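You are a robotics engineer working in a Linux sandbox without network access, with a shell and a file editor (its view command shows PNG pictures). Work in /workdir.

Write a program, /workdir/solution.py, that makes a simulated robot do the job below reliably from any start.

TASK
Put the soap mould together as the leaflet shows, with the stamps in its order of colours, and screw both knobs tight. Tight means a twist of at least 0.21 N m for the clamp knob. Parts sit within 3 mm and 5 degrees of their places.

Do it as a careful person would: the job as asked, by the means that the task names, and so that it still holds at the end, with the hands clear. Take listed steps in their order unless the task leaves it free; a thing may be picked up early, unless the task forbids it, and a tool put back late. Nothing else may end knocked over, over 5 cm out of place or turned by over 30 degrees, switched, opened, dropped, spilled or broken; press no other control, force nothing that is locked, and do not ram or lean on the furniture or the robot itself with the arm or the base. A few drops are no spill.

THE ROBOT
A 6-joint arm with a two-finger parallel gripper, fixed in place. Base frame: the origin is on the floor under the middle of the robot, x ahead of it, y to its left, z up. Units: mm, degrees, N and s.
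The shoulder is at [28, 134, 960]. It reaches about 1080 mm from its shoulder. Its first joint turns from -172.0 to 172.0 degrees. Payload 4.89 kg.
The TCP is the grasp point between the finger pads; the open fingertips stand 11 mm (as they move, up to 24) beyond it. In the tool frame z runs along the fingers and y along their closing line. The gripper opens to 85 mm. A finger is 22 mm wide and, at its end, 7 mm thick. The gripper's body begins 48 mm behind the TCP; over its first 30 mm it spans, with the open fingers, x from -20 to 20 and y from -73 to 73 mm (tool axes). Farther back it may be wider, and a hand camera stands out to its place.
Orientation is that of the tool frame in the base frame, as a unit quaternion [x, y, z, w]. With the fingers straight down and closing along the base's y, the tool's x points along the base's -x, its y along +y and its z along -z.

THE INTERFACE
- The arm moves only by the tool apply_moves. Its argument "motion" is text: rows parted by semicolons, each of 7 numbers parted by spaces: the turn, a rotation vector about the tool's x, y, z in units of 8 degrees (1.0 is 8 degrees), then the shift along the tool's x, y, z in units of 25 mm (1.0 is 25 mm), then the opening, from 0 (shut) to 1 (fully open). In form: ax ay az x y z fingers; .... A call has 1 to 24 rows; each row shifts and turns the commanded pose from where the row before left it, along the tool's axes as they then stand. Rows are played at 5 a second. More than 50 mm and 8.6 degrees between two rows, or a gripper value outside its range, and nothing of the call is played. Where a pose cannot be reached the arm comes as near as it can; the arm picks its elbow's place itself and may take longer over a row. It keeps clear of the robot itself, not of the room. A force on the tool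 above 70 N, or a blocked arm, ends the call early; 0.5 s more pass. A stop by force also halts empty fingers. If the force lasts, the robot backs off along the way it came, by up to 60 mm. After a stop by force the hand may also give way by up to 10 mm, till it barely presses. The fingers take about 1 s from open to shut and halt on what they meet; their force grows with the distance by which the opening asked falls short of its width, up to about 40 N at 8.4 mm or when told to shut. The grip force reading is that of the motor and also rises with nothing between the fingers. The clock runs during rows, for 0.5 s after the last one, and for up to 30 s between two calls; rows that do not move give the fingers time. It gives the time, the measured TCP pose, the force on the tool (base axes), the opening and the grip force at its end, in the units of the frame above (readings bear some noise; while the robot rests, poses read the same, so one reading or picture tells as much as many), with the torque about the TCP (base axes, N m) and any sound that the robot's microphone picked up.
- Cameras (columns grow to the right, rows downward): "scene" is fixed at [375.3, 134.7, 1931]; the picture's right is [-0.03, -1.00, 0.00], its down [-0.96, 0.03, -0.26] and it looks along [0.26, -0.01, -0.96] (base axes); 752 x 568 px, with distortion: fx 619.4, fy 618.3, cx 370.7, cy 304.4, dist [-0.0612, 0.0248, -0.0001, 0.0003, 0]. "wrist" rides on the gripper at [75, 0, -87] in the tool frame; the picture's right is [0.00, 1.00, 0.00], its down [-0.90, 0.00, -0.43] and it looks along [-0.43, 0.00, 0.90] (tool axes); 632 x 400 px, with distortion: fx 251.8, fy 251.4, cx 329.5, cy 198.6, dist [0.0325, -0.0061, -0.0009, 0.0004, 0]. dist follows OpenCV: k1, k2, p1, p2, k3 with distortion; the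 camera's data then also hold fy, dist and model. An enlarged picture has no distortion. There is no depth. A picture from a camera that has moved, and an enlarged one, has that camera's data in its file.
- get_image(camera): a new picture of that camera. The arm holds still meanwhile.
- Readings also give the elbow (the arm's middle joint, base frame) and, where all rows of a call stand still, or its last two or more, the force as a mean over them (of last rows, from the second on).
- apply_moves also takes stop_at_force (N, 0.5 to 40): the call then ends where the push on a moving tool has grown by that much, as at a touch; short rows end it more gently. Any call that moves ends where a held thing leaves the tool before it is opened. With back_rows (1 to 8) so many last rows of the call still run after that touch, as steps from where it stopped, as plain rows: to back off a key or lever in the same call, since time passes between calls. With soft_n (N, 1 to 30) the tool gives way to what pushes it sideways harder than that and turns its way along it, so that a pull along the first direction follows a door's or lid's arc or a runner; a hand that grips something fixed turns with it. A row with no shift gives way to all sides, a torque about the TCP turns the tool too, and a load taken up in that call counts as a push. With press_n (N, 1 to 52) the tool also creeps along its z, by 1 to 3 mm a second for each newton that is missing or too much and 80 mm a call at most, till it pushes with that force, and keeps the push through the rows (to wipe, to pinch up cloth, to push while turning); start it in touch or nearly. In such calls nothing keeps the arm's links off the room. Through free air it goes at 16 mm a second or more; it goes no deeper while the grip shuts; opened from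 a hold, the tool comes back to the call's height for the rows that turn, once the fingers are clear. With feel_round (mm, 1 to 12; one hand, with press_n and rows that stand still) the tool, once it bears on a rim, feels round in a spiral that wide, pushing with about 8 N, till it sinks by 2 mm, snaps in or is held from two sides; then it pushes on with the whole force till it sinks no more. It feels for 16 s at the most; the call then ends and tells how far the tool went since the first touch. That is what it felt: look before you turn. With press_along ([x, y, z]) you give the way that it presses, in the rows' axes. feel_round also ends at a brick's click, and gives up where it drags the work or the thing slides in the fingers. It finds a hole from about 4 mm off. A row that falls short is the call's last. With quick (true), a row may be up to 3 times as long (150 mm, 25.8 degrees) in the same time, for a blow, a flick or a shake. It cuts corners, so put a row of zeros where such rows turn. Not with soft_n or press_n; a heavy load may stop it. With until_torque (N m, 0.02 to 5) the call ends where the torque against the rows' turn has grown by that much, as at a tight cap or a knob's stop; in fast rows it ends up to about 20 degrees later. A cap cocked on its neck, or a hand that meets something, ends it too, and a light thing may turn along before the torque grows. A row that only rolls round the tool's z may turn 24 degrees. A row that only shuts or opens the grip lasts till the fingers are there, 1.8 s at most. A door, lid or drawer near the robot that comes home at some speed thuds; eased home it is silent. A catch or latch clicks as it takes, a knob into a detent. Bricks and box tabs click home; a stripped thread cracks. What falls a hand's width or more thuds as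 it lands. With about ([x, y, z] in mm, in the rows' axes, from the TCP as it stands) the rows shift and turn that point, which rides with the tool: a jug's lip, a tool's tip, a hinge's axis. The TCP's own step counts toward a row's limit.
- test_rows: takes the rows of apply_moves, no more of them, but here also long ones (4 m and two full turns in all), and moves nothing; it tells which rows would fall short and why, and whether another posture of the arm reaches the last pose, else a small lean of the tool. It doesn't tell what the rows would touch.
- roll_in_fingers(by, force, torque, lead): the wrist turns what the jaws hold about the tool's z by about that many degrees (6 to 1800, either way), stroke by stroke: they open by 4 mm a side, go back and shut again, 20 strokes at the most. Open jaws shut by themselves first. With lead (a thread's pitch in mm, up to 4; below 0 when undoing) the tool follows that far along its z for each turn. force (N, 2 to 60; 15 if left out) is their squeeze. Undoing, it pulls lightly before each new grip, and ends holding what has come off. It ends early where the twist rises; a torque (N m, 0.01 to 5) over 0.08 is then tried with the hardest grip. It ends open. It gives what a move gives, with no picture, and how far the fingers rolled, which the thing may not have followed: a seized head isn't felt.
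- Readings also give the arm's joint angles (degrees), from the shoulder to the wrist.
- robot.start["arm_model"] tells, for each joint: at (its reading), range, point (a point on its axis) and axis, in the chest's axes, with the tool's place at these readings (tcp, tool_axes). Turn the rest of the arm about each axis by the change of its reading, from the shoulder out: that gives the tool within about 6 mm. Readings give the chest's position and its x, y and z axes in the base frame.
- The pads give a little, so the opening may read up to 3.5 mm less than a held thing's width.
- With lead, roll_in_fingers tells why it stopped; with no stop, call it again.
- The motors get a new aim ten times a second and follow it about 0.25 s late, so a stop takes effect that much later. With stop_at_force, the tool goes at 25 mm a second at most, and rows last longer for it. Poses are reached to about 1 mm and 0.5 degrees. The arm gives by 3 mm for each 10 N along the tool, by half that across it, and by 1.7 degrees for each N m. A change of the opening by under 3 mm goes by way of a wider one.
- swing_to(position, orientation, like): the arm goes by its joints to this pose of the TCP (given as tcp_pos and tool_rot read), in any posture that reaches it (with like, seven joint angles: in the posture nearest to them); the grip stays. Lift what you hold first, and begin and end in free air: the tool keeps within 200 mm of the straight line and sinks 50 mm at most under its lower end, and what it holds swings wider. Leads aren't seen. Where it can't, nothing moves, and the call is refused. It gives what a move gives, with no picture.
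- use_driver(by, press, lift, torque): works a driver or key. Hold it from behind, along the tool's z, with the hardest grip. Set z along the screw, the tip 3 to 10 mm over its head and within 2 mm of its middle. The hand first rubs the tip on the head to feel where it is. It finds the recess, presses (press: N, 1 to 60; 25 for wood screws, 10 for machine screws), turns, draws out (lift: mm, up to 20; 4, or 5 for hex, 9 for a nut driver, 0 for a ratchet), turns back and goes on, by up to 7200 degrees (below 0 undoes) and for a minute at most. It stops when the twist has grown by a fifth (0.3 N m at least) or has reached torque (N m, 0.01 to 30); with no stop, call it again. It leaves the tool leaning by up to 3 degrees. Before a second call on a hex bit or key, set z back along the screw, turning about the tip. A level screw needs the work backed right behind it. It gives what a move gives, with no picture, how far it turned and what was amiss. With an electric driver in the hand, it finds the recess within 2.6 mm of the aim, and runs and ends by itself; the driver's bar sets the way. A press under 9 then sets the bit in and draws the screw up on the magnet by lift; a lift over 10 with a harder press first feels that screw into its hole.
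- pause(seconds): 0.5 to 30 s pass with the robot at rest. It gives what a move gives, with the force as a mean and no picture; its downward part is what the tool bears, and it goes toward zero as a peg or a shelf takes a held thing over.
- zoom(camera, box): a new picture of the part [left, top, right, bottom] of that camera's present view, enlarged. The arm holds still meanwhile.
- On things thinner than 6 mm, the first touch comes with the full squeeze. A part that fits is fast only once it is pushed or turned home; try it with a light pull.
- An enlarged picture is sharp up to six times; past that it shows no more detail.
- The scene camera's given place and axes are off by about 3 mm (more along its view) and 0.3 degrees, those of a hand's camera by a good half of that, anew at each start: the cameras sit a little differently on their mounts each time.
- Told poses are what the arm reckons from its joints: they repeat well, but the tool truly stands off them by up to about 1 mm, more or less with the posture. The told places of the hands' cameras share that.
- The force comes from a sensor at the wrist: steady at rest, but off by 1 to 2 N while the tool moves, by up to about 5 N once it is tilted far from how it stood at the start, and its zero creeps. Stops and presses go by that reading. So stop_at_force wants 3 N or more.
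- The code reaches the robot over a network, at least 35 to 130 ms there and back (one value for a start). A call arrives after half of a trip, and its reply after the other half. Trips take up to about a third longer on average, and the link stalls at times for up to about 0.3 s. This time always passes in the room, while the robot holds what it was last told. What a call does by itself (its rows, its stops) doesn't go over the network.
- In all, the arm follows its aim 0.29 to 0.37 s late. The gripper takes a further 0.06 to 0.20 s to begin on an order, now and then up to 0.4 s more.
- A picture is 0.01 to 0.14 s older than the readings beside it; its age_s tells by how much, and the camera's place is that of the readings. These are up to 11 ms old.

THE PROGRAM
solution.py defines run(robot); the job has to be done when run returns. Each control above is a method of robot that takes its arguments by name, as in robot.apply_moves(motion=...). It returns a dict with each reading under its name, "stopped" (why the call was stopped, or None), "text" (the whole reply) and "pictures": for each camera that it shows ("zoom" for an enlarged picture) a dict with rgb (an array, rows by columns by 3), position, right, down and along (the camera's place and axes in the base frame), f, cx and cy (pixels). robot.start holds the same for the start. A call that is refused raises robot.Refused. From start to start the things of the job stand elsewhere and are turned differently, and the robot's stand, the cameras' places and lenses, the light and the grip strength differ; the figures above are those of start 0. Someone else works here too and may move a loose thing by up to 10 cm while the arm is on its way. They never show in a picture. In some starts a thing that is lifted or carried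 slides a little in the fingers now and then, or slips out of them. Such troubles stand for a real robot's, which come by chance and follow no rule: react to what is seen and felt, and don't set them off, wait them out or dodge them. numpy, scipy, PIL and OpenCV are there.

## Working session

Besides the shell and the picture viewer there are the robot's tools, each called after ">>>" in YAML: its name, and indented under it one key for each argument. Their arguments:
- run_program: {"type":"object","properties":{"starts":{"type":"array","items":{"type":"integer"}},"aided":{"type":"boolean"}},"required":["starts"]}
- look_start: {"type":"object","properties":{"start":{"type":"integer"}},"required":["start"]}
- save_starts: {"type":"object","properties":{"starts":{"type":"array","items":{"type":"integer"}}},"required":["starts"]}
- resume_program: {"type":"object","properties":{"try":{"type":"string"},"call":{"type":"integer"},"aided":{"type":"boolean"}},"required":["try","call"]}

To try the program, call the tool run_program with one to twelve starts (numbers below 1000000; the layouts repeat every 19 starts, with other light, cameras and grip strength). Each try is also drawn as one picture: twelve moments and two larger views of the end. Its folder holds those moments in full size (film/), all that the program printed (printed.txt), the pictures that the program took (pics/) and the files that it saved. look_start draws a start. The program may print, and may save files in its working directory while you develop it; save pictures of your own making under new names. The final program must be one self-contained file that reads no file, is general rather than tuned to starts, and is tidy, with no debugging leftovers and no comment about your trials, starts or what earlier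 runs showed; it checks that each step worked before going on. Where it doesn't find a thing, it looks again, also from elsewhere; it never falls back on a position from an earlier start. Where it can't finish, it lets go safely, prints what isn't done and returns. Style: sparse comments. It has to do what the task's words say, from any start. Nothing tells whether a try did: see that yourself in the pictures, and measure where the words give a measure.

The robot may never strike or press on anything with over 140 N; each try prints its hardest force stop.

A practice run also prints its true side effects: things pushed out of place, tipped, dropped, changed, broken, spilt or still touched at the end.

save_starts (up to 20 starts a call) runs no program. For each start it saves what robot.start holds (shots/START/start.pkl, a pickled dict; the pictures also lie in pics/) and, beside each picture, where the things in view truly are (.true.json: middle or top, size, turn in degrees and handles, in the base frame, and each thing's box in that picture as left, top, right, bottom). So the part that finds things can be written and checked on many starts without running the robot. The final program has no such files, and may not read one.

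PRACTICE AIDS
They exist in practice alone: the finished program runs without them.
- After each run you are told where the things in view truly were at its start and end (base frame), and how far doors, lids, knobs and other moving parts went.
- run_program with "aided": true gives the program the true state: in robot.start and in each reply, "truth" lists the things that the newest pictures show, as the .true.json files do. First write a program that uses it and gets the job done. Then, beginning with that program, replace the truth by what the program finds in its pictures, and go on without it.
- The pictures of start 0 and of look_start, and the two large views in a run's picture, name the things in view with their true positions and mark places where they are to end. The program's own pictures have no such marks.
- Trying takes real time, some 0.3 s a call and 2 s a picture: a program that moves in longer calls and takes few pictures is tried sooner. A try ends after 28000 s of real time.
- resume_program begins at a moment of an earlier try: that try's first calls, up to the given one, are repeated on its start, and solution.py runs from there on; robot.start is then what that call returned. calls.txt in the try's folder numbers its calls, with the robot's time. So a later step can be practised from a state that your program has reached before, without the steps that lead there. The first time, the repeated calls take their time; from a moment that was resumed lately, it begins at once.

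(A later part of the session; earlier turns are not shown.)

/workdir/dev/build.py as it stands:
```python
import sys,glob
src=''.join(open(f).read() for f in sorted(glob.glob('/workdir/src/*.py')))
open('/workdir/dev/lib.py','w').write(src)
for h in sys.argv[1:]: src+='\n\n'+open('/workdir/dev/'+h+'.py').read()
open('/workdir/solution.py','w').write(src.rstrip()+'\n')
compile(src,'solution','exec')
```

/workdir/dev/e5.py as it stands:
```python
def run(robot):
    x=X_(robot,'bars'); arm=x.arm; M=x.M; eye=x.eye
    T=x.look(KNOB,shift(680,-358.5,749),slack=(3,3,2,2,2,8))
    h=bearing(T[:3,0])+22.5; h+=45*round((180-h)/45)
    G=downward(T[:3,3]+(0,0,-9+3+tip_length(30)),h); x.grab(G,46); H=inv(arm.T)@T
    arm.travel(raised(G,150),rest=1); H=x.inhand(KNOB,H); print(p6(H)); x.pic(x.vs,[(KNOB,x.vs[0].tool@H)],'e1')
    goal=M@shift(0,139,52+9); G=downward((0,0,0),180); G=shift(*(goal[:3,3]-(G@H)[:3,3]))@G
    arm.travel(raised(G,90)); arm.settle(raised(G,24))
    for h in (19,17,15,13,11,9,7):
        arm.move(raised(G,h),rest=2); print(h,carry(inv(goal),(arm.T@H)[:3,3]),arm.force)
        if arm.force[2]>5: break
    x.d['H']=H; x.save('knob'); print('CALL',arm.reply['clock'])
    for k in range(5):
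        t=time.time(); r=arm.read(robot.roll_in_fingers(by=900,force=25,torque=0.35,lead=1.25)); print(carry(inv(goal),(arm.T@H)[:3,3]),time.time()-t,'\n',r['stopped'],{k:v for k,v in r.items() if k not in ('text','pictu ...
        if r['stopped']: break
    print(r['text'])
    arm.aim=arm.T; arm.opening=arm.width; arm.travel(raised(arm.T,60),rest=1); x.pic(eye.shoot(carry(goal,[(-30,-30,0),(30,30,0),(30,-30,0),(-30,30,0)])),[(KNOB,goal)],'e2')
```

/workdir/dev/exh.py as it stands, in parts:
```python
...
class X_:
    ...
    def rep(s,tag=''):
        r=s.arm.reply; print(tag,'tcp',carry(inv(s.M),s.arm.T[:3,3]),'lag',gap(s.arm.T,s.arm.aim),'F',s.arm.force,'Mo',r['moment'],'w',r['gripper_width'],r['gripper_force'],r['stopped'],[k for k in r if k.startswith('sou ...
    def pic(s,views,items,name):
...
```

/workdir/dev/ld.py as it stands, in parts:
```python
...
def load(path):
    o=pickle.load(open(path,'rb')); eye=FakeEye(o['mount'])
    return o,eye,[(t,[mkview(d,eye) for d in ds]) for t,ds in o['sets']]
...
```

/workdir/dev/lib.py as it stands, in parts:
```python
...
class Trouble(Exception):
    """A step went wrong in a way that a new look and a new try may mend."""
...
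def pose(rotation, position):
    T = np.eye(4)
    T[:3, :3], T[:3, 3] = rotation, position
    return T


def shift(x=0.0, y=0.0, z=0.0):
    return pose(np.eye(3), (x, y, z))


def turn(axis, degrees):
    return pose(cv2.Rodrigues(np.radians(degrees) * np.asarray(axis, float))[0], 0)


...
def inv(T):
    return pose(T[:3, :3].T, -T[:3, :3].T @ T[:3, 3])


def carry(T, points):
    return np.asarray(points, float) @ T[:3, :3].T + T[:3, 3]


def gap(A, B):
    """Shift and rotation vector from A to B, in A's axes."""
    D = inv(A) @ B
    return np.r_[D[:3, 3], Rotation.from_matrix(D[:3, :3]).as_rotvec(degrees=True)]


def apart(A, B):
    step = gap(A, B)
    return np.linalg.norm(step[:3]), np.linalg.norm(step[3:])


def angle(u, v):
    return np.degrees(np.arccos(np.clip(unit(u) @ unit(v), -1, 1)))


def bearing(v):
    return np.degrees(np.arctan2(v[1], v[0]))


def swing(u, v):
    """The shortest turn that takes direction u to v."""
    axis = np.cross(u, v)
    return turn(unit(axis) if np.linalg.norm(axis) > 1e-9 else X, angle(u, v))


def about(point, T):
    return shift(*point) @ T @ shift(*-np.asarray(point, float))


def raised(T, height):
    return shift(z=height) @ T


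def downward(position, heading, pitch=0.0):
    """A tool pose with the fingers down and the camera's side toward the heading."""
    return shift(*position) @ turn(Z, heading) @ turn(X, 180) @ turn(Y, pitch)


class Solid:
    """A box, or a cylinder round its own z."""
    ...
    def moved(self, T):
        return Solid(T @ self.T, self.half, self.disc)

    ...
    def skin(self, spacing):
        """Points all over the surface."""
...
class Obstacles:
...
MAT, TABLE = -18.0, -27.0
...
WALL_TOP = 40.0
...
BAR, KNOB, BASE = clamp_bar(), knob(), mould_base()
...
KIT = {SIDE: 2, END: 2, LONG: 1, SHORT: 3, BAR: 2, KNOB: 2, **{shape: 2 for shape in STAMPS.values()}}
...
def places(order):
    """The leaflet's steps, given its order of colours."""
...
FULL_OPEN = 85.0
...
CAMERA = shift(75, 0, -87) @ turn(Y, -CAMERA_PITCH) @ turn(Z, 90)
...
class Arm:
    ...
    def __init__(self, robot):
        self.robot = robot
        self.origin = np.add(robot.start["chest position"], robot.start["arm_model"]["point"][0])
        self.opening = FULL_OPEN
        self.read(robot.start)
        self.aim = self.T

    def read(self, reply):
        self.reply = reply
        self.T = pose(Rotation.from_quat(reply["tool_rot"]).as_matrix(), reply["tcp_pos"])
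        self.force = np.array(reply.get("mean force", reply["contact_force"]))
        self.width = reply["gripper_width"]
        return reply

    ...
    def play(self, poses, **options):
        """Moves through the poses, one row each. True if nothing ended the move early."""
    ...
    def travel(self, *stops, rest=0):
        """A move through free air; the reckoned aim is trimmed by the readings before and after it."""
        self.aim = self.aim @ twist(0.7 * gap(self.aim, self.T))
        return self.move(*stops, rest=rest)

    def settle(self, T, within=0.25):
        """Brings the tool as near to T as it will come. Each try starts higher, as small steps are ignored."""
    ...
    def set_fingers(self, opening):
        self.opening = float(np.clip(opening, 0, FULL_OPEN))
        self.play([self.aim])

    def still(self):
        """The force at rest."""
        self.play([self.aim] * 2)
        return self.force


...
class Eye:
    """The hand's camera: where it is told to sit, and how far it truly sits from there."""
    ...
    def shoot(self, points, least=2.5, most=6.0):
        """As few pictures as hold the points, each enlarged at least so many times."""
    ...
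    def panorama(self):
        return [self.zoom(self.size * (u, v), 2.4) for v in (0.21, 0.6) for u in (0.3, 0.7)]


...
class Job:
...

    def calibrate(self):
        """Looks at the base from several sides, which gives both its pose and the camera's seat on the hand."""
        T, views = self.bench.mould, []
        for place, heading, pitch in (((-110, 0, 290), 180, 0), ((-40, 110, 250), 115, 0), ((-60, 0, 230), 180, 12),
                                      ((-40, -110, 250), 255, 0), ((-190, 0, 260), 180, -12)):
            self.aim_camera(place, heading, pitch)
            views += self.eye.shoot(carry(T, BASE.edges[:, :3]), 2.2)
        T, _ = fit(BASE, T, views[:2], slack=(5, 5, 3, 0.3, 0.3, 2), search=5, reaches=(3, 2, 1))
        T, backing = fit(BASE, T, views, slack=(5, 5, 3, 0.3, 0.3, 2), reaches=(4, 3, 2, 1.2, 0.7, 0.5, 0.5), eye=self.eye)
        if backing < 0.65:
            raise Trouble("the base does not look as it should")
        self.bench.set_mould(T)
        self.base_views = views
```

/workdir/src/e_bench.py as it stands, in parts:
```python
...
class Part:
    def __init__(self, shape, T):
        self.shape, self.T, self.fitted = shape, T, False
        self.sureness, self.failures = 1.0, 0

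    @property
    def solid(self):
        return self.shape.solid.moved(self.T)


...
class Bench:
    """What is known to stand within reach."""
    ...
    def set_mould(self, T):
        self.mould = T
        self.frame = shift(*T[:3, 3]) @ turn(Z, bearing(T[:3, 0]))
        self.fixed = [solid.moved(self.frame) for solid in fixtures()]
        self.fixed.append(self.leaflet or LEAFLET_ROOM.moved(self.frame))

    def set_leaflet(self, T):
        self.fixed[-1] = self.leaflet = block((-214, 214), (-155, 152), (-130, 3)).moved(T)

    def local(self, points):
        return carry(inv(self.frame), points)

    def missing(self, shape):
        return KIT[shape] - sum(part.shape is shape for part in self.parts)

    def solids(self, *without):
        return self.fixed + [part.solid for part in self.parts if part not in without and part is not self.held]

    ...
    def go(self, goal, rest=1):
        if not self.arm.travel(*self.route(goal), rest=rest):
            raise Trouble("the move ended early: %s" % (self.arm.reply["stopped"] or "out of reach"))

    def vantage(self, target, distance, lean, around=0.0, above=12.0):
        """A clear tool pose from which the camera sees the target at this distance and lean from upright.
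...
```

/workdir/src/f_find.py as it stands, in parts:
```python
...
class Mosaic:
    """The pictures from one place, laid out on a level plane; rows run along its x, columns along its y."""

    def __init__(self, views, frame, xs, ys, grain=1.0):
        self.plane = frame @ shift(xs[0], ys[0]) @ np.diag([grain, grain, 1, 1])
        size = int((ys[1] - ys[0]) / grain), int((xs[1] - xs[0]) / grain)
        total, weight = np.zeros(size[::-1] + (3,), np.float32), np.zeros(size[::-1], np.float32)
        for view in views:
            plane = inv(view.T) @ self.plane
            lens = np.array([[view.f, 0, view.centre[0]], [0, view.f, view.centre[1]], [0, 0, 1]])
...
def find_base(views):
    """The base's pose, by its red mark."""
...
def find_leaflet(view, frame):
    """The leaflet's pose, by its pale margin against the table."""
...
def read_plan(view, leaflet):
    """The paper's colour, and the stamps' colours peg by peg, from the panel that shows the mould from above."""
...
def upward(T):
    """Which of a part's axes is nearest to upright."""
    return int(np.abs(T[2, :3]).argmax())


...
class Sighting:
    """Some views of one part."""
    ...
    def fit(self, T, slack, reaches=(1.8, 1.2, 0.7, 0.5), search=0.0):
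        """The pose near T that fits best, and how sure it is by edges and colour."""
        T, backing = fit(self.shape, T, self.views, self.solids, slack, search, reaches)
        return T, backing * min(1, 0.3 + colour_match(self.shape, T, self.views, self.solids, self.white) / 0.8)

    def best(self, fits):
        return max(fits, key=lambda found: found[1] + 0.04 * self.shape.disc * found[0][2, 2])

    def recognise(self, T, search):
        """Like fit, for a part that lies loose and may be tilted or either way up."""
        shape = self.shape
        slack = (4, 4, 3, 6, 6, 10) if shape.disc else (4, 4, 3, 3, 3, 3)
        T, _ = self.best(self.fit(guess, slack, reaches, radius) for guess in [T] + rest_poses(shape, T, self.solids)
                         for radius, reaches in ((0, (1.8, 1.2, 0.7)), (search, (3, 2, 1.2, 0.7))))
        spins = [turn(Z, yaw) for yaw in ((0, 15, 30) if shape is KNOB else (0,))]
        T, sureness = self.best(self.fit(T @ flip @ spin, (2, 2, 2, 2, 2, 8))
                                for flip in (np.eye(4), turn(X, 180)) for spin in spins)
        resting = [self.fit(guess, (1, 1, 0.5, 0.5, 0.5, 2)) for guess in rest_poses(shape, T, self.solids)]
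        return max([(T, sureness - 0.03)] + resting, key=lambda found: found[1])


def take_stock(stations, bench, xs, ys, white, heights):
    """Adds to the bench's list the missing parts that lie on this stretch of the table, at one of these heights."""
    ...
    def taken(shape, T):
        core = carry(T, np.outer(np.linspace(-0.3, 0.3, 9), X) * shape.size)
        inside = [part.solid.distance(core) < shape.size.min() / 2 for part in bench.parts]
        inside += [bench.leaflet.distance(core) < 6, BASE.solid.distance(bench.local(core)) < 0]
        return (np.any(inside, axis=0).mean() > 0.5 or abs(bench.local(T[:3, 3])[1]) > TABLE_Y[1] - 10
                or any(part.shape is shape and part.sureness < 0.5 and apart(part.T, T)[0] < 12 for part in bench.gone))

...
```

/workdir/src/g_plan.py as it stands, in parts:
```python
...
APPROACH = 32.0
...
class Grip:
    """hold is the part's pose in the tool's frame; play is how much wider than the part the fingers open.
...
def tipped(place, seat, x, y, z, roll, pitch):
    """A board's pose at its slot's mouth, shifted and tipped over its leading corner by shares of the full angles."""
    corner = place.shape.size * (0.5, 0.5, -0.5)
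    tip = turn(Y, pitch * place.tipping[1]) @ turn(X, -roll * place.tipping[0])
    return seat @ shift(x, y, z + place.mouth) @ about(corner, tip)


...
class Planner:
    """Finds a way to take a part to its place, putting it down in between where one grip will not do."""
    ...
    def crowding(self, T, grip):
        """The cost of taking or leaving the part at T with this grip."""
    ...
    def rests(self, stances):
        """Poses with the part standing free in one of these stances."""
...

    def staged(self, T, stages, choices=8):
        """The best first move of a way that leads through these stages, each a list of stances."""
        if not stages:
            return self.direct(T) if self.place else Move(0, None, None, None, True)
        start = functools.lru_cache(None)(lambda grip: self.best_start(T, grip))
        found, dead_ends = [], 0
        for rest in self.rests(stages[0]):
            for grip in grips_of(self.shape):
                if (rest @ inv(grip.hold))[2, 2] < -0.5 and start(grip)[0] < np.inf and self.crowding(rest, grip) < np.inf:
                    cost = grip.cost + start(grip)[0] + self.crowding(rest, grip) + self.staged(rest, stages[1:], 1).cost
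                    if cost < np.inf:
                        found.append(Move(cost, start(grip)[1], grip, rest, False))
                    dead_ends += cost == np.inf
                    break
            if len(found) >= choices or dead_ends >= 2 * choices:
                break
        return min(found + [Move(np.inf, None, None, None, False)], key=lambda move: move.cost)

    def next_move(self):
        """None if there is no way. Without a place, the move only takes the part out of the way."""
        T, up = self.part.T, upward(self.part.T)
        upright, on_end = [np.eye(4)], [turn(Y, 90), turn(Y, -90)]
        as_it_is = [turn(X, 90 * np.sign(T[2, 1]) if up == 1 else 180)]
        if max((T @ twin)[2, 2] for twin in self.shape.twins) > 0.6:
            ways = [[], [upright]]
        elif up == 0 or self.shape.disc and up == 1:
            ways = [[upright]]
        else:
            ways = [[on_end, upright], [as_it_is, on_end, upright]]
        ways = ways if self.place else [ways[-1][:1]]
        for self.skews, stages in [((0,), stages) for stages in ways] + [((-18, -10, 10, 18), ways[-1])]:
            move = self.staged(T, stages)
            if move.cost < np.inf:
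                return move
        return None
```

```bash
cd /workdir; cat > src/h_job.py <<'E'
# ---------------------------------------------------------------- looking

class Scout:
    """Takes the camera round the bench and keeps the bench's list of parts true."""
    STATIONS = ((-170, 0), (-170, 380), (40, 380), (40, 0), (40, -380), (-170, -380))

    def __init__(self, arm, eye, bench):
        self.arm, self.eye, self.bench = arm, eye, bench
        self.white = self.order = None

    def aim_camera(self, place, heading, pitch):
        """Takes the camera to a place in the mould's frame, or as near to it as there is room."""
        bench = self.bench
        obstacles = Obstacles(bench.solids())
        place, home = carry(bench.frame, place), np.array([520, bench.frame[1, 3], place[2] + bench.frame[2, 3]])
        for share in np.linspace(0, 1, 31):
            T = downward((0, 0, 0), heading + bearing(bench.frame[:3, 0]), pitch - 45 * share * (pitch > 0))
            T = shift(*(place + share * (home - place) - carry(T, CAMERA[:3, 3]))) @ T
            if bench.room(T, obstacles, self.arm.opening) > 22:
                return bench.go(T)
        raise Trouble("there is no clear place to look from")

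    def panoramas(self, spots, height):
        stations = []
        for x, y in spots:
            self.aim_camera((x, y, height), 180, 10)
            stations.append(self.eye.panorama())
        return stations

    def find_mould(self):
        for place in ((580, 220, 1200), (680, 220, 1150), (500, 50, 1150), (500, 400, 1150)):
            self.bench.go(downward(place, 180, 5))
            T = find_base(self.eye.panorama())
            if T is not None:
                return self.bench.set_mould(T)
        raise Trouble("the base is not to be seen")

    def calibrate(self, views):
        """Views of the base from several sides give both its pose and the camera's seat on the hand."""
        slack = (5, 5, 3, 0.3, 0.3, 2)
        T, _ = fit(BASE, self.bench.mould, views[:2], (), slack, 5, (3, 2, 1))
        T, backing = fit(BASE, T, views, (), slack, 0, (4, 3, 2, 1.2, 0.7, 0.5, 0.5), self.eye)
        if backing < 0.6:
            raise Trouble("the base does not look as it should")
        self.bench.set_mould(T)

    def read_leaflet(self):
        frame = self.bench.frame
        for place in ((-90, 0, 400), (-130, -80, 380), (-130, 80, 380), (-40, 0, 430)):
            self.aim_camera(place, 180, -28)
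            room = [(x, y, z) for x, z in ((120, TABLE), (370, 240)) for y in (-300, 300)]
            T = find_leaflet(self.eye.shoot(carry(frame, room), 1)[0], frame)
            if T is not None:
                self.bench.set_leaflet(T)
                plan = read_plan(self.eye.shoot(carry(T, [(x, y, 0) for x in (0, 210) for y in (-50, -150)]), 1)[0], T)
                if plan:
                    self.white, self.order = plan
                    return
        raise Trouble("the leaflet cannot be read")

    def first_look(self):
        self.find_mould()
        views = []
        for place, heading, pitch in (((-110, 0, 290), 180, 0), ((-40, 110, 250), 115, 0), ((-60, 0, 230), 180, 12),
                                      ((-40, -110, 250), 255, 0), ((-190, 0, 260), 180, -12)):
            self.aim_camera(place, heading, pitch)
            views += self.eye.shoot(carry(self.bench.mould, BASE.edges[:, :3]), 2.2)
        self.calibrate(views)
        self.read_leaflet()
        stations = self.panoramas(self.STATIONS, 450)
        self.calibrate(views + sum(stations, []))
        take_stock(stations, self.bench, (-290, 330), (-665, 665), self.white, (MAT, TABLE))
        self.search()

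    def search(self, around=None):
        """Looks for missing parts, first round a point if one is given, then all over the table."""
        bench, heights = self.bench, (MAT, TABLE, 0, 12, WALL_TOP)
        if around is not None and any(map(bench.missing, KIT)):
            x, y, _ = bench.local(around)
            stations = self.panoramas(((x - 60, y - 100), (x - 150, y), (x - 60, y + 100)), 340)
            take_stock(stations, bench, (max(x - 260, -330), x + 260), (y - 270, y + 270), self.white, heights)
        if any(map(bench.missing, KIT)):
            stations = self.panoramas(np.add(self.STATIONS, np.random.uniform(-50, 50, 2)), 430)
            take_stock(stations, bench, (-330, 400), (-665, 665), self.white, heights)

    def sighting(self, part, views=None):
        """The part in the given views, or from where the hand is."""
        if views is None:
            views = self.eye.shoot(part.solid.skin(25), 2)
        return Sighting(part.shape, views, self.bench.solids(part), self.white)

    def inspect(self, part):
        """Measures a part from close by. If it is no longer there, it is searched for."""
        bench, shape, views = self.bench, part.shape, []
        lower = 25 if upward(part.T) == 0 else 0
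        for lean, around in ((30 + lower, 35), (14 + lower, -60)):
            bench.go(bench.vantage(part.T[:3, 3], 190 + shape.size[0] / 4, lean, around))
            views += self.sighting(part).views
        T, sureness = self.sighting(part, views).recognise(part.T, 4)
        if sureness < 0.66:
            bench.forget(part)
            raise Trouble("a %s is not where it was" % shape.name)
        part.T = T

    def measure_hold(self):
        """Sees how the held part sits in the fingers."""
        bench, part = self.bench, self.bench.held
        part.T = self.arm.T @ bench.hold
        sighting = self.sighting(part)
        if not sighting.views:
            raise Trouble("the held part is out of sight")
        tool, across = sighting.views[0].tool, np.abs(bench.hold[1, :3]) > 0.7
        slack = np.r_[np.where(across, 0.4, 1.5), np.where(across, 2, 0.4)]
        T, sureness = sighting.fit(tool @ bench.hold, slack)
        if sureness < 0.8:
            steps = itertools.product((-6, -3, 0, 3, 6), (-3, 0, 3, 6, 10), np.arange(-4, 5) * (8 if part.shape.disc else 3))
            guesses = [tool @ shift(x, 0, z) @ about(15 * Z, turn(Y, pitch)) @ bench.hold for x, z, pitch in steps]
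            slid, better = sighting.best(sighting.fit(guess, slack, (2.5, 1.5, 0.7)) for guess in guesses)
            if better > sureness + 0.05:
                T, sureness = sighting.fit(slid, slack)
        if sureness < 0.55:
            raise Trouble("the %s does not sit in the fingers as it should" % part.shape.name)
        bench.hold = inv(tool) @ T


# ---------------------------------------------------------------- handling

# Steps of a board's leading corner at the slot's mouth: shares of the start's offsets along and across, more
# millimetres along and across, height, and shares of the roll and pitch.
TIP_IN = ((1, 1, 0, 0, 6, 1, 1), (1, 1, 0, 0, 1, 1, 1), (1, 1, 0, 0, -2, 1, 1), (1, 1, 0, 0, -2.5, 1, 1),
          (0, 1, 0, 0, -2.5, 1, 1), (0, 1, 1, 0, -2.5, 1, 1), (0, 1, 1, 0, -2.5, 1, 0.5), (0, 1, 1, 0, -2.5, 1, 0),
          (0, 1, 1, 0, -3, 1, 0), (0, 0, 1, 0, -3.5, 1, 0), (0, 0, 1, 1.2, -3.5, 1, 0), (0, 0, 1, 1.2, -3.5, 1, 0),
          (0, 0, 1, 1.2, -3.5, 0.66, 0), (0, 0, 1, 1.2, -3.5, 0.33, 0), (0, 0, 1, 1.2, -3.5, 0, 0),
          (0, 0, 1, 1, -4, -0.1, 0), (0, 0, 0, 0, -5, 0, 0), (0, 0, 0, 0, -7, 0, 0), (0, 0, 0, 0, -7, 0, 0))
THREAD_PITCH, THREAD_START, TIGHT = 1.25, 9.0, 0.35


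class Hand:
    """Picks parts up, puts them down and fits them."""

    def __init__(self, robot, arm, bench, scout):
        self.robot, self.arm, self.bench, self.scout = robot, arm, bench, scout
        self.grip = None

    def holding(self):
        return self.grip.width - min(4.5, 0.6 * self.grip.width) < self.arm.width < self.grip.width + 2.5

    def check_hold(self):
        if not self.holding():
            raise Trouble("the %s has left the fingers" % self.bench.held.shape.name)

    def pick(self, part, move):
        arm, bench, grip = self.arm, self.bench, move.grip
        if abs(arm.width - grip.width - grip.play) > 1.5:
            arm.set_fingers(grip.width + grip.play)
        tool = move.start @ inv(grip.hold)
        bench.go(tool @ shift(z=-APPROACH))
        T, sureness = self.scout.sighting(part).fit(part.T, np.r_[0.3 + 1.2 * (np.abs(part.T[2, :3]) < 0.7), 0.3, 0.3, 0.5])
        if sureness < 0.6 or apart(T, part.T)[0] > 3:
            raise Trouble("a %s is not where it was" % part.shape.name)
        tool, part.T = T @ inv(part.T) @ tool, T
        arm.settle(tool @ shift(z=4 - APPROACH), 0.5)
        before = arm.still()
        arm.move(tool @ shift(z=2 * grip.shallow), stride=4 if grip.shallow else 45, stop_at_force=8, rest=2)
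        push = (before - arm.force) @ tool[:3, 2]
        if gap(arm.T, tool)[2] > 2.5:
            raise Trouble("the fingers met something beside the %s" % part.shape.name)
        if push > 2:
            arm.aim = arm.T
            arm.move(arm.T @ shift(z=-0.2 * push - 0.6))
        arm.set_fingers(0)
        arm.still()
        self.grip = grip
        if not self.holding():
            raise Trouble("the fingers did not close on the %s" % part.shape.name)
        offset = gap(tool, arm.T)
        bench.held, bench.hold = part, shift(-offset[0], 0, -offset[2]) @ grip.hold
        lift = 25 + bench.mould[2, 3] + WALL_TOP * (np.abs(bench.local(T[:3, 3])[:2]) < BASE.size[:2] / 2).all() - T[2, 3]
        if not arm.move(raised(arm.aim, 12), raised(arm.aim, np.clip(lift, 25, 50)), stride=12, rest=1):
            raise Trouble("the %s did not come up" % part.shape.name)
        self.check_hold()
        self.scout.measure_hold()

    def present(self, T, height):
        """Takes the held part to some height over T, and gives the tool's pose for T as the part then sits."""
        bench = self.bench
        bench.go(raised(T, height) @ inv(bench.hold))
        self.check_hold()
        self.scout.measure_hold()
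        tool = T @ inv(bench.hold)
        if bench.room(tool, Obstacles(bench.solids()), self.grip.width + 4) < -2:
            raise Trouble("the %s has slid too far in the fingers" % bench.held.shape.name)
        return tool

    def let_go(self):
        arm, bench = self.arm, self.bench
        arm.aim = arm.T
        bench.held.T = arm.T @ bench.hold
        bench.held = None
        arm.set_fingers(self.grip.width + min(self.grip.play, 10))
        arm.move(arm.aim @ shift(z=-APPROACH - 10), stride=14, rest=1)

    def set_down(self, T):
        arm = self.arm
        tool = self.present(T, 25)
        arm.settle(raised(tool, 8), 1)
        arm.move(raised(tool, -1.5), stride=2.5, stop_at_force=5, rest=2)
        self.check_hold()
        self.let_go()

    def push_home(self, tool):
        """Lowers the held part, wiggling it where it catches. True if the tool gets down to this pose's height."""
        arm = self.arm
        for radius in (1.8, 2.8, None):
            arm.move(pose(tool[:3, :3], (*arm.aim[:2, 3], tool[2, 3] - 2.5)), stride=4, stop_at_force=10, rest=2)
            self.check_hold()
            height = arm.T[2, 3] - tool[2, 3]
            if height < 1.8 or not radius:
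                return height < 1.8
            middle = raised(tool, height - 2.5)
            circles = zip(np.linspace(0.8, radius, 18), np.arange(18) * np.pi / 3)
            arm.play([shift(r * np.cos(a), r * np.sin(a)) @ middle for r, a in circles] + [middle])

    def insert(self, place, seat):
        arm, bench = self.arm, self.bench
        for _ in range(3):
            tool = self.present(seat, place.mouth + (14 if place.shape.disc else 24))
            if place.shape is KNOB:
                level = swing(tool[:3, 2], -Z) @ tool
                tool = shift(*(seat[:3, 3] + THREAD_START * Z - (level @ bench.hold)[:3, 3])) @ level
            if place.tipping:
                along, across = place.tipping[2:]
                arm.travel(tipped(place, seat, -along, -across, 12, 1, 1) @ inv(bench.hold))
                arm.play([tipped(place, seat, x - a * along, y - b * across, z, roll, pitch) @ inv(bench.hold)
                          for a, b, x, y, z, roll, pitch in TIP_IN])
            else:
                arm.settle(raised(tool, place.mouth + 4 - THREAD_START * (place.shape is KNOB)))
            if self.push_home(tool):
                return self.screw(seat) if place.shape is KNOB else self.let_go()
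            arm.aim = arm.T
            arm.move(raised(arm.T, 4), raised(arm.T, place.mouth + 14 - arm.T[2, 3] + tool[2, 3]), stride=10)
        raise Trouble("the %s does not go in" % place.shape.name)

    def screw(self, seat):
        """Turns the held knob down its stud until the twist says that it is tight."""
        arm, bench = self.arm, self.bench
        knob, stopped = bench.held, None
        for _ in range(6):
            stopped = arm.read(self.robot.roll_in_fingers(by=900, force=25, torque=TIGHT, lead=THREAD_PITCH))["stopped"]
            if stopped:
                break
        knob.tight = "twist" in (stopped or "")
        self.let_go()
        knob.T = pose(seat[:3, :3], (*seat[:2, 3], knob.T[2, 3]))

    def recover(self):
        """Leaves the hand empty and clear after some trouble."""
        arm, bench = self.arm, self.bench
        arm.aim = arm.T
        arm.still()
        if bench.held and not self.holding():
            bench.held.T = arm.T @ bench.hold
            bench.forget(bench.held)
            bench.held = None
        if not bench.held:
            if arm.opening == 0:
                arm.set_fingers(arm.width + 12)
            if bench.room(arm.T, Obstacles(bench.solids()), arm.width) < 25:
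                arm.move(arm.T @ shift(z=-APPROACH), stride=14, stop_at_force=15)
            return
        arm.move(raised(arm.T, 45), stride=12, stop_at_force=25)
        self.set_down(Planner(bench, bench.held, None).parking(Grip(bench.hold, self.grip.width, 7, shallow=True)))


# ---------------------------------------------------------------- the job

class Job:
    def __init__(self, robot):
        self.arm = Arm(robot)
        self.bench = Bench(self.arm)
        self.scout = Scout(self.arm, Eye(robot, self.arm), self.bench)
        self.hand = Hand(robot, self.arm, self.bench, self.scout)
        self.left, self.last = None, None

    def seated(self, part, place):
        seat = self.bench.mould @ place.T
        if part.shape.disc:
            off, tilt = np.linalg.norm(part.T[:3, 3] - seat[:3, 3]), angle(part.T[:3, 2], seat[:3, 2])
        else:
            off, tilt = min((apart(part.T @ twin, seat) for twin in part.shape.twins), key=lambda pair: pair[1])
        return off < 2.4 and tilt < 4 and (part.tight or part.shape is not KNOB)

    def choose(self, place):
        bench = self.bench
        self.scout.search(bench.gone[-1].T[:3, 3] if bench.gone else None) if bench.missing(place.shape) else None
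        loose = [part for part in bench.parts if part.shape is place.shape and not part.fitted]
        if not loose:
            raise Trouble("no %s is to be seen" % place.shape.name)

        def rank(part):
            distance = np.linalg.norm(bench.local(part.T[:3, 3]) - place.T[:3, 3])
            return distance > 20, part.failures, part is not self.last, upward(part.T) != 2, distance

        return min(loose, key=rank)

    def make_room(self, part, place):
        """Puts aside the loose part that lies nearest to this one or to its place."""
        bench = self.bench
        points = np.vstack([part.solid.skin(10), place.shape.solid.moved(bench.mould @ place.T).skin(10)])
        others = [other for other in bench.parts if other is not part and not other.fitted]
        for other in sorted(others, key=lambda other: other.solid.distance(points).min()):
            if other.solid.distance(points).min() < 50:
                self.scout.inspect(other)
                move = Planner(bench, other, None).next_move()
                if move:
                    self.hand.pick(other, move)
                    return self.hand.set_down(move.end)

    def advance(self, place):
        """One grip toward filling the place. True once a part is seen to sit there."""
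        scout, hand = self.scout, self.hand
        part = self.last = self.choose(place)
        part.failures += 1
        self.arm.opening = place.shape.size[1] + 14
        scout.inspect(part)
        if not self.seated(part, place):
            move = Planner(self.bench, part, place).next_move()
            if not move:
                if part.failures > 1:
                    self.make_room(part, place)
                raise Trouble("there is no room to grip a %s" % place.shape.name)
            hand.pick(part, move)
            if not move.final:
                hand.set_down(move.end)
                part.failures -= 1
                return False
            hand.insert(place, move.end)
            part.T, sureness = scout.sighting(part).fit(part.T, (1.2, 1.2, 1.2, 1.5, 1.5, 1.5))
            if sureness < 0.7 or not self.seated(part, place):
                return False
        part.T, part.fitted = self.bench.mould @ place.T, True
        return True

    def fill(self, place):
        for _ in range(14):
            try:
                if self.bench.held:
                    self.hand.recover()
                if self.advance(place):
                    return
            except Trouble as trouble:
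                print("%s; trying again" % trouble)
                if not self.bench.held:
                    self.hand.recover()
        raise Trouble("the %s could not be fitted" % place.shape.name)

    def assemble(self):
        self.scout.first_look()
        self.left = places(self.scout.order)
        while self.left:
            self.fill(self.left[0])
            self.left.pop(0)

    def stand_clear(self):
        if self.bench.held:
            self.hand.recover()
        self.arm.opening = FULL_OPEN if self.bench.room(self.arm.T, Obstacles(self.bench.solids()), FULL_OPEN) > 5 else self.arm.opening
        self.bench.go(downward((450, 230, 1090), 180))


def run(robot):
    job = Job(robot)
    for stage in (job.assemble, job.stand_clear):
        try:
            stage()
        except (Trouble, robot.Refused) as trouble:
            print("Stopped: %s." % trouble)
    if job.left == []:
        print("The mould is together and both knobs are tight.")
    else:
        print("Not done: %s." % ("all parts" if job.left is None else ", ".join(place.shape.name for place in job.left)))
E
python - <<'E'
p='/workdir/src/e_bench.py'; s=open(p).read()
s=s.replace("""        self.shape, self.T, self.fitted = shape, T, False
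        self.sureness, self.failures = 1.0, 0
""","""        self.shape, self.T = shape, T
        self.fitted, self.tight, self.failures = False, False, 0
""")
s=s.replace("""    def solids(self, *without):""","""    def forget(self, part):
        self.parts.remove(part)
        self.gone.append(part)

    def solids(self, *without):""")
open(p,'w').write(s)
p='/workdir/src/f_find.py'; s=open(p).read()
s=s.replace("or any(part.shape is shape and part.sureness < 0.5 and apart(part.T, T)[0] < 12 for part in bench.gone))","or sum(part.shape is shape and apart(part.T, T)[0] < 12 for part in bench.gone) > 1)")
s=s.replace("found[1] + 0.04 * self.shape.disc * found[0][2, 2]","found[1] + 0.06 * self.shape.disc * found[0][2, 2]")
open(p,'w').write(s)
p='/workdir/src/g_plan.py'; s=open(p).read()
s=s.replace('''    def staged(self, T, stages, choices=8):''','''    def parking(self, grip):
        """Where to put down a part that is held in this way."""
        stances = [np.eye(4), turn(X, 90), turn(X, -90), turn(X, 180), turn(Y, 90), turn(Y, -90)]
        for stance in stances:
            if (stance @ inv(grip.hold))[2, 2] < -0.5:
                for T in self.rests([stance]):
                    if self.crowding(T, grip) < np.inf:
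                        return T
        raise Trouble("there is nowhere to put the %s down" % self.shape.name)

    def staged(self, T, stages, choices=8):''')
open(p,'w').write(s)
E
cat > dev/log.py <<'E'
import pickle, os, time as _t, traceback
np.set_printoptions(precision=1, suppress=True, linewidth=200)
_S = {'n': 0, 'calls': 0}
def _log(*a):
    with open('log.txt', 'a') as f: print('%4d %6.1f' % (_S['calls'], _S['job'].arm.reply['clock']), *a, file=f)
def _p6(T):
    L = inv(_S['job'].bench.frame) @ T
    return np.r_[L[:3, 3], Rotation.from_matrix(L[:3, :3]).as_euler('xyz', degrees=True)]
def _keep(tag, sg, T0, T):
    _S['n'] += 1; eye = _S['job'].scout.eye
    d = dict(tag=tag, shape=sg.shape.name, T0=T0, T=T, white=sg.white, error=eye.error, mount=eye.mount, solids=[(s.T, s.half, s.disc) for s in sg.solids],
             views=[dict(rgb=cv2.imencode('.jpg', v.rgb, [1, 97, cv2.IMWRITE_JPEG_SAMPLING_FACTOR, cv2.IMWRITE_JPEG_SAMPLING_FACTOR_444])[1], told=v.told, f=v.f, centre=v.centre, opening=v.opening) for v in sg.views])
    with open('sights.pkl', 'ab') as f: pickle.dump(d, f)
    return _S['n'] - 1
def _wrap(cls, name, after):
    old = getattr(cls, name)
    def new(self, *a, **k):
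        r = old(self, *a, **k); after(self, r, *a, **k); return r
    setattr(cls, name, new)
import sys as _sys
def _fit_after(sg, r, T, *a, **k):
    who = _sys._getframe(2).f_code.co_name
    if who in ('pick', 'measure_hold', 'advance', 'check_place'): _log('  %s#%d' % (who, _keep(who, sg, T, r[0])), gap(T, r[0]), '%.2f' % r[1])
def _rec_after(sg, r, T, *a):
    who = _sys._getframe(2).f_code.co_name
    if who == 'inspect': _log('  inspect#%d' % _keep(who, sg, T, r[0]), sg.shape.name, _p6(r[0]), gap(T, r[0])[:3], '%.2f' % r[1])
    elif _S['job'].left: _log('  stock#%d' % _keep(who, sg, T, r[0]), sg.shape.name, _p6(r[0]), '%.2f' % r[1])
_wrap(Sighting, 'fit', _fit_after); _wrap(Sighting, 'recognise', _rec_after)
def _move_after(pl, m):
    if m is None: return _log('  plan none')
    _log('  plan', 'final' if m.final else 'stage', 'c%.1f' % m.cost, 'play', m.grip.play, 'tool', _p6(m.start @ inv(m.grip.hold)), '->', _p6(m.end @ inv(m.grip.hold)))
_wrap(Planner, 'next_move', _move_after)
_wrap(Hand, 'push_home', lambda h, r, tool: _log('  push', r, (h.arm.T - tool)[:3, 3], 'F', h.arm.force, 'w', h.arm.width))
def _cal_after(s, r, v): _log('cal', s.bench.mould[:3, 3], np.round(gap(s.bench.frame, s.bench.mould)[3:], 2).tolist(), round(bearing(s.bench.mould[:3, 0]), 2), np.round(gap(np.eye(4), s.eye.error), 2).tolist())
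_wrap(Scout, 'calibrate', _cal_after)
def _state():
    job = _S['job']; b = job.bench; e = job.scout.eye
    d = dict(mould=b.mould, leaflet=(b.leaflet.T, b.leaflet.half), parts=[(p.shape.name, p.T, p.fitted, p.tight) for p in b.parts], eye=(e.lens, e.size, e.error, e.mount, e.mounts),
             white=job.scout.white, order=job.scout.order, done=20 - len(job.left), opening=job.arm.opening, aim=job.arm.aim, origin=job.arm.origin)
    pickle.dump(d, open('state%02d.pkl' % d['done'], 'wb'))
_fill = Job.fill
def _fill2(job, place):
    _state(); _log('PLACE', 20 - len(job.left), place.shape.name); _fill(job, place)
Job.fill = _fill2
_init = Trouble.__init__
def _tr(self, *a): _init(self, *a); _log('TROUBLE', *a)
Trouble.__init__ = _tr
class _Robot:
    def __init__(s, r): s.r = r; s.start = r.start; s.Refused = r.Refused
    def __getattr__(s, name):
        def call(**k):
            r = getattr(s.r, name)(**k); _S['calls'] += 1
            odd = {q: v for q, v in r.items() if v and ('sound' in q or 'hear' in q or q == 'stopped' or 'reach' in q)}
            f = np.linalg.norm(r.get('contact_force', [0]))
            if odd or name == 'roll_in_fingers' or f > 15: _log('    ', name, odd, 'F', r.get('contact_force'), 'w', r.get('gripper_width'), r.get('gripper_force'), 'z', r.get('tcp_pos', [0, 0, 0])[2], *([r['text'].replace('\n', ' ')[-150:]] if name == 'roll_in_fingers' and odd else []))
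            return r
        return call
_jinit = Job.__init__
def _ji(job, robot):
    if RESUME:
        d = pickle.load(open(RESUME, 'rb')); robot.start = dict(robot.start); robot.start['pictures'] = {'wrist': d['eye'][0]}
        robot.start['arm_model'] = {'point': [d['origin'] - robot.start['chest position']]}
    _jinit(job, robot); _S['job'] = job
    if RESUME:
        SH = {s.name: s for s in KIT}; b = job.bench; e = job.scout.eye
        b.leaflet = Solid(*d['leaflet']); b.set_mould(d['mould']); e.lens, e.size, e.error, e.mount, e.mounts = d['eye']
        for n, T, fitted, tight in d['parts']: p = Part(SH[n], T); p.fitted, p.tight = fitted, tight; b.parts.append(p)
        job.scout.white, job.scout.order, job.arm.opening, job.arm.aim = d['white'], d['order'], d['opening'], d['aim']
        Scout.first_look = lambda s: None
        globals()['places'] = lambda order, old=places: [old(order)[i] for i in (ONLY or range(d['done'], 20))]
Job.__init__ = _ji
RESUME = ONLY = None
_run = run
def run(robot):
    try: _run(_Robot(robot))
    except Exception: traceback.print_exc(limit=-4); _log(traceback.format_exc())
E
python dev/build.py log && echo ok
```

```text
ok
```

>>> run_program:
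  starts: [29]

```text
start 29: the program ran to its end; ended at 1224 s after 797 calls; force stops 0; side effects: none; picture: runs/019_start29/film.png
truly, at the start (base frame, mm): mould side middle [467.0, 125.0, 771.0], turned -90.0 degrees; mould end middle [555.0, 340.0, 769.0], turned 0.0 degrees; clamp bar middle [615.0, -225.0, 759.0], turned -90.0 degrees; mould side middle [415.0, 125.0, 771.0], turned -90.0 degrees; mould end middle [555.0, 384.0, 769.0], turned 0.0 degrees; clamp bar middle [615.0, -291.0, 759.0], turned -90.0 degrees; long divider middle [555.0, 427.0, 769.0], turned 0.0 degrees; short divider middle [555.0, 466.0, 769.0], turned 0.0 degrees; short divider middle [555.0, 505.0, 769.0], turned 0.0 degrees; short divider middle [555.0, 544.0, 769.0], turned 0.0 degrees; flower stamp middle [362.0, -140.0, 751.0], turned -2.0 degrees; star stamp middle [364.0, 99.0, 752.0], turned 98.0 degrees; ring stamp middle [363.0, -211.0, 751.0], turned -37.0 degrees; pearl stamp middle [685.0, -130.0, 755.0], turned 75.0 degrees; ring stamp middle [749.0, -227.0, 751.0], turned 45.0 degrees; pearl stamp middle [483.0, -203.0, 755.0], turned -27.0 degrees
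truly, at the end (base frame, mm): mould side middle [693.0, 125.0, 784.0], turned 90.0 degrees; mould end middle [614.0, 248.0, 787.0], turned 180.0 degrees; clamp bar middle [615.0, -225.0, 759.0], turned -90.0 degrees; mould side middle [533.0, 125.0, 785.0], turned -90.0 degrees; mould end middle [614.0, 2.0, 787.0], turned 0.0 degrees; clamp bar middle [615.0, -291.0, 759.0], turned -90.0 degrees; long divider middle [614.0, 125.0, 787.0], turned -90.0 degrees; short divider middle [614.0, 125.0, 787.0], turned 0.0 degrees; short divider middle [445.0, 698.0, 742.0], turned -142.0 degrees; short divider middle [744.0, 435.0, 760.0], turned 90.0 degrees; flower stamp middle [651.0, 215.0, 773.0], turned 29.0 degrees; star stamp middle [652.0, 155.0, 773.0], turned 100.0 degrees; ring stamp middle [578.0, 214.0, 773.0], turned -6.0 degrees; pearl stamp middle [652.0, 35.0, 773.0], turned 105.0 degrees; ring stamp middle [652.0, 95.0, 773.0], turned 74.0 degrees; pearl stamp middle [578.0, 154.0, 773.0], turned 19.0 degrees
the short divider does not go in; trying again
the short divider does not go in; trying again
a short divider is not where it was; trying again
a short divider is not where it was; trying again
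a short divider is not where it was; trying again
a short divider is not where it was; trying again
a short divider is not where it was; trying again
the fingers did not close on the short divider; trying again
the fingers did not close on the short divider; trying again
a short divider is not where it was; trying again
the fingers did not close on the short divider; trying again
Stopped: the short divider could not be fitted.
Not done: short divider, short divider, clamp bar, clamp bar, knob, knob.
```

```bash
cd /workdir
cut -c1-150 runs/019_start29/log.txt | awk '/PLACE 15/{n++} {print}' | sed -n '1,24p;/PLACE 8/,/PLACE 9/p;/PLACE 10/,/PLACE 11/p;/PLACE 12/,$p' | head -120
```

```text
  24   18.4 cal [615.5 123.8 765.8] [-0.01, 0.13, 0.0] 0.47 [-1.2, -0.14, -6.05, 0.12, 0.11, -0.39]
  57   37.2 cal [615.5 123.8 766. ] [-0.01, 0.1, 0.0] -0.02 [-0.39, -0.21, -6.1, 0.09, -0.05, 0.06]
  57   37.2 PLACE 0 pink stamp
  61   71.7   inspect#0 pink stamp [-252.6 -264.8  -14.8    0.1  -18.     0.2] [0.8 0.5 0.9] 0.94
  61   71.7   plan final c2.0 play 14 tool [-257.2 -265.4    6.7  175.4    3.4  165.8] -> [  39.3   90.6   27.8  180.   -14.1 -165. ]
  63   74.0   pick#1 [-0.3  0.1 -0.1 -0.  -0.   0. ] 0.86
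  73   87.5   measure_hold#2 [-0.2 -0.6 -0.  -0.  -1.2  0. ] 0.87
  75   91.5   measure_hold#3 [ 0.2 -0.1 -0.6 -0.  -0.6  0. ] 0.87
  80   99.2   push True [ 0.4  0.5 -0.1] F [-0.3 -0.4  5.9] w 34.0
  83  102.6   advance#4 [-0.  -0.3 -1.  -0.  -0.4 -0. ] 0.85
  83  102.6 PLACE 1 yellow stamp
  87  107.7   inspect#5 yellow stamp [-251.3  -25.8  -14.3   -0.1  -18.6    0. ] [0.1 0.2 0.3] 0.94
  87  107.7   plan final c3.7 play 14 tool [-253.7  -25.8    8.4  180.    -9.4  179.8] -> [  42.    30.    28.2 -180.   -28.1  180. ]
  89  110.0   pick#6 [ 0.1 -0.1 -0.1 -0.   0.  -0. ] 0.85
  96  119.6   measure_hold#7 [-0.2 -0.7  0.   0.  -0.3  0. ] 0.84
  98  122.8   measure_hold#8 [ 0.  -0.1 -0.2 -0.  -0.2 -0. ] 0.84
 100  124.0      apply_moves {'stopped': "stopped in row 6: the force on the tool changed by as much as was asked; the commanded pose now lies on the 
 100  125.8   push True [0.2 0.1 1. ] F [-0.7  0.  10.1] w 33.7
 103  128.6   advance#9 [ 0.1  0.2 -0.5 -0.  -0.  -0. ] 0.85
 103  128.6 PLACE 2 blue stamp
 107  133.6   inspect#10 blue stamp [ 134.5 -351.3  -15.4   -0.2   17.2   -0. ] [0.1 0.1 0.2] 0.94
 107  133.6   plan final c0.4 play 14 tool [ 140.4 -351.2    3.6 -171.2  -14.8  149.5] -> [  37.   -30.    25.8 -180.    -0.1  180. ]
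 109  135.9   pick#11 [ 0.2 -0.3 -0.1 -0.  -0.   0. ] 0.89
 117  146.3   measure_hold#12 [-0.8 -0.8 -0.5 -0.1  2.5 -0. ] 0.89
 247  328.9 PLACE 8 mould side
 253  333.3   inspect#40 mould side [-148.1    0.1    5.2    0.3   -0.   -90. ] [-0.   0.  -0.1] 0.98
 253  333.3   plan final c1.0 play 14 tool [-148.2    0.1   34.2  179.7    0.    90. ] -> [ 78.1   0.   46.4 179.9  -0.  -90. ]
 256  339.7   pick#41 [ 0.2  0.3 -0.1  0.   0.   0. ] 0.92
 267  353.2   measure_hold#42 [-0.3 -0.6 -0.1  0.2 -0.4  0. ] 0.91
 271  361.2   measure_hold#43 [ 0.  -0.  -0.1 -0.  -0.  -0. ] 0.93
 278  380.1   push True [-0.3  0.7  0.4] F [-1.9  2.5  4.3] w 12.1
 282  383.8   advance#44 [-1.8  0.3  0.1 -0.1 -0.3 -0. ] 0.94
 282  383.8 PLACE 9 mould side
 312  421.3 PLACE 10 mould end
 316  428.2   inspect#50 mould end [-60.1 214.9   2.5   0.    0.2   0.1] [ 0.1 -0.   0.1] 0.95
 316  428.2   plan final c2.6 play 14 tool [ -87.   214.8   31.1 -180.     0.2    0.1] -> [  27.1  123.    48.4 -180.    -0.1  180. ]
 320  436.1   pick#51 [ 0.2 -0.3  0.   0.  -0.2 -0.1] 0.95
 328  444.9   measure_hold#52 [-1.2  0.7  0.1 -0.2 -0.2  0.1] 0.94
 332  452.6   measure_hold#53 [-0.2  0.  -0.2  0.   0.1 -0. ] 0.93
 335  461.5   push True [0.6 0.  0.4] F [-0.6  0.2  5.2] w 10.1
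 339  464.6   advance#54 [-0.   0.1 -0.1 -0.   0.6 -0. ] 0.94
 339  464.6 PLACE 11 mould end
 367  503.8 PLACE 12 long divider
 373  509.4   inspect#60 long divider [-60.  302.    2.7  -0.5  -0.  180. ] [-0.1 -0.   0.2] 0.97
 373  509.4   plan final c0.5 play 14 tool [-32.  301.7  31.  179.5  -0.  180. ] -> [   0.1  -28.    48.4 -179.9    0.    90. ]
 376  514.0   pick#61 [-0.2  0.3 -0.   0.1 -0.1  0.1] 0.97
 384  523.1   measure_hold#62 [-0.  -0.9  0.   0.2 -0.3 -0. ] 0.91
 387  528.0   measure_hold#63 [ 0.   0.  -0.  -0.1 -0.   0.1] 0.93
 390  536.7   push True [0.1 0.2 0.7] F [-1.   0.5  6.5] w 4.0
 394  540.0   advance#64 [ 0.6  1.9 -0.3  0.8 -0.2  0. ] 0.97
 394  540.0 PLACE 13 short divider
 398  547.7   inspect#65 short divider [-60.  341.1   2.5   0.6   0.    0. ] [ 0.1  0.2 -0.1] 0.97
 398  547.7   plan final c0.1 play 14 tool [ -30.   340.8   30.9  179.4   -0.  -180. ] -> [  30.1    0.    48.3 -180.    -0.1  180. ]
 401  551.6   pick#66 [ 0.   0.1 -0.1 -0.   0.1 -0. ] 0.91
 409  560.4   measure_hold#67 [ 0.  -0.8  0.5  0.3  0.1 -0. ] 0.91
 412  564.2   measure_hold#68 [-0.  -0.  -0.2  0.  -0.2 -0. ] 0.69
 412  564.2   measure_hold#69 [-0.  -0.   0.7  0.   0.7 -0. ] 0.90
 415  573.5      apply_moves {'stopped': "stopped in row 7: the force on the tool changed by as much as was asked; the commanded pose now lies on the 
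 417  580.0      apply_moves {'stopped': "stopped in row 3: the force on the tool changed by as much as was asked; the commanded pose now lies on the 
 419  585.7      apply_moves {'stopped': "stopped in row 3: the force on the tool changed by as much as was asked; the commanded pose now lies on the 
 419  587.0   push False [ 0.5 -0.4 12.9] F [ 0.5 -0.1  0.7] w 4.0
 423  590.8   measure_hold#70 [-0.1 -0.1 -0.1  0.   0.3  0.3] 0.56
 423  590.8   measure_hold#71 [ 0.  -0.   0.7 -0.   0.6  0. ] 0.91
 426  600.6      apply_moves {'stopped': "stopped in row 9: the force on the tool changed by as much as was asked; the commanded pose now lies on the 
 428  607.6      apply_moves {'stopped': "stopped in row 4: the force on the tool changed by as much as was asked; the commanded pose now lies on the 
 430  614.8   push False [ 0.7 -0.6  2.7] F [-0.4 -0.7 10.7] w 4.0
 434  618.8   measure_hold#72 [-0.4  0.  -1.1 -0.   0.2  0.1] 0.90
 437  624.6      apply_moves {'stopped': "stopped in row 11: the force on the tool changed by as much as was asked; the commanded pose now lies on the
 437  627.3   push True [0.3 0.2 1.8] F [-1.9  0.3  9.1] w 4.0
 441  630.4   advance#73 [-0.2 -0.  -0.2  0.   0.2 -0. ] 0.93
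 441  630.4 PLACE 14 short divider
 445  635.8   inspect#74 short divider [-59.9 380.3   2.9   0.7   0.    0. ] [0.1 0.2 0.4] 0.96
 445  635.8   plan final c0.1 play 14 tool [ -29.9  379.9   31.2  179.3   -0.  -180. ] -> [  30.1   60.    48.3 -180.    -0.1  180. ]
 448  639.7   pick#75 [ 0.  -0.  -0.2 -0.   0.2 -0. ] 0.84
 459  653.0   measure_hold#76 [-0.1 -0.8  0.3  0.3  0.2 -0. ] 0.91
 462  656.8   measure_hold#77 [-0.  -0.  -0.3 -0.  -0.4  0. ] 0.70
 462  656.8   measure_hold#78 [-0.1 -0.  -0.1 -0.   0.  -0. ] 0.92
 465  666.3      apply_moves {'stopped': "stopped in row 8: the force on the tool changed by as much as was asked; the commanded pose now lies on the 
 467  672.9      apply_moves {'stopped': "stopped in row 4: the force on the tool changed by as much as was asked; the commanded pose now lies on the 
 469  678.8      apply_moves {'stopped': "stopped in row 3: the force on the tool changed by as much as was asked; the commanded pose now lies on the 
 469  680.0   push False [-0.3 -0.7 15.2] F [1.4 0.2 1.8] w 4.0
 473  683.9   measure_hold#79 [ 0.6 -0.1  0.9  0.  -1.2  0.3] 0.70
 473  683.9   measure_hold#80 [ 0.1 -0.   0.4 -0.   0.3 -0. ] 0.90
 476  692.4      apply_moves {'stopped': "stopped in row 7: the force on the tool changed by as much as was asked; the commanded pose now lies on the 
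 478  699.0      apply_moves {'stopped': "stopped in row 3: the force on the tool changed by as much as was asked; the commanded pose now lies on the 
 480  704.7      apply_moves {'stopped': "stopped in row 3: the force on the tool changed by as much as was asked; the commanded pose now lies on the 
 480  705.9   push False [ 0.2 -0.5 17.1] F [0.1 0.3 0.7] w 4.0
 484  709.4   measure_hold#81 [-0.  -0.1  0.4  0.   0.1  0.5] 0.55
 484  709.4   measure_hold#82 [ 0.1 -0.   0.4 -0.   0.4 -0. ] 0.92
 487  719.0      apply_moves {'stopped': "stopped in row 9: the force on the tool changed by as much as was asked; the commanded pose now lies on the 
 489  725.9      apply_moves {'stopped': "stopped in row 4: the force on the tool changed by as much as was asked; the commanded pose now lies on the 
 491  731.8      apply_moves {'stopped': "stopped in row 3: the force on the tool changed by as much as was asked; the commanded pose now lies on the 
 491  733.0   push False [ 0.5 -0.3  6.2] F [-0.6  0.2  0. ] w 4.0
 492  735.1 TROUBLE the short divider does not go in
 497  743.4   measure_hold#83 [-0.1 -0.  -2.1 -0.  -1.7  0.1] 0.87
 502  749.2      apply_moves {'stopped': "stopped in row 4: the force on the tool changed by as much as was asked; the commanded pose now lies on the 
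 508  758.0   inspect#84 short divider [-59.9 419.1   2.4   0.7  -0.   -0. ] [0.2 0.  0. ] 0.96
 508  758.0   plan final c0.1 play 14 tool [-29.9 418.8  30.8 179.3   0.  180. ] -> [  30.1   60.    48.3 -180.    -0.1  180. ]
 511  761.8   pick#85 [-0.3  0.3 -0.1 -0.   0.  -0. ] 0.91
 522  775.1   measure_hold#86 [-0.  -0.8  0.4  0.3  0.1 -0. ] 0.91
 525  779.1   measure_hold#87 [-0.  -0.  -0.1  0.  -0.3 -0. ] 0.69
 525  779.1   measure_hold#88 [-0.   0.   0.5 -0.   0.6 -0. ] 0.91
 528  787.4      apply_moves {'stopped': "stopped in row 7: the force on the tool changed by as much as was asked; the commanded pose now lies on the 
 530  793.9      apply_moves {'stopped': "stopped in row 4: the force on the tool changed by as much as was asked; the commanded pose now lies on the 
 532  799.6      apply_moves {'stopped': "stopped in row 3: the force on the tool changed by as much as was asked; the commanded pose now lies on the 
 532  800.8   push False [-0.3 -0.6 15.6] F [1.3 0.  1. ] w 4.0
 536  804.7   measure_hold#89 [ 0.  -0.1  0.1  0.   0.1  0.3] 0.72
 536  804.7   measure_hold#90 [ 0.  -0.   0.3 -0.   0.3  0.1] 0.85
 539  814.3      apply_moves {'stopped': "stopped in row 8: the force on the tool changed by as much as was asked; the commanded pose now lies on the 
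 541  821.0      apply_moves {'stopped': "stopped in row 3: the force on the tool changed by as much as was asked; the commanded pose now lies on the 
 543  826.8      apply_moves {'stopped': "stopped in row 4: the force on the tool changed by as much as was asked; the commanded pose now lies on the 
 543  828.1   push False [ 0.5 -0.3 11.9] F [ 0.8 -0.1  0.2] w 4.0
 547  832.0   measure_hold#91 [ 0.1 -0.1  0.   0.   0.   0.2] 0.45
 547  832.0   measure_hold#92 [ 0.  -0.1  0.9 -0.1  0.8 -0. ] 0.90
 550  840.9      apply_moves {'stopped': "stopped in row 11: the force on the tool changed by as much as was asked; the commanded pose now lies on the
 554  855.2   push False [ 0.6 -0.1  3. ] F [-1.1 -1.5  8.9] w 4.0
 555  857.4 TROUBLE the short divider does not go in
 560  866.1   measure_hold#93 [-0.6 -0.  -1.5 -0.3  1.3  0.2] 0.59
 560  866.1   measure_hold#94 [-0.2 -0.1 -1.3 -0.3 -1.2  0. ] 0.71
 569  881.8   inspect#95 short divider [130.9 318.7 -13.6   0.2   1.9  89.4] [-1.2 -0.8 -6.7] 0.81
```

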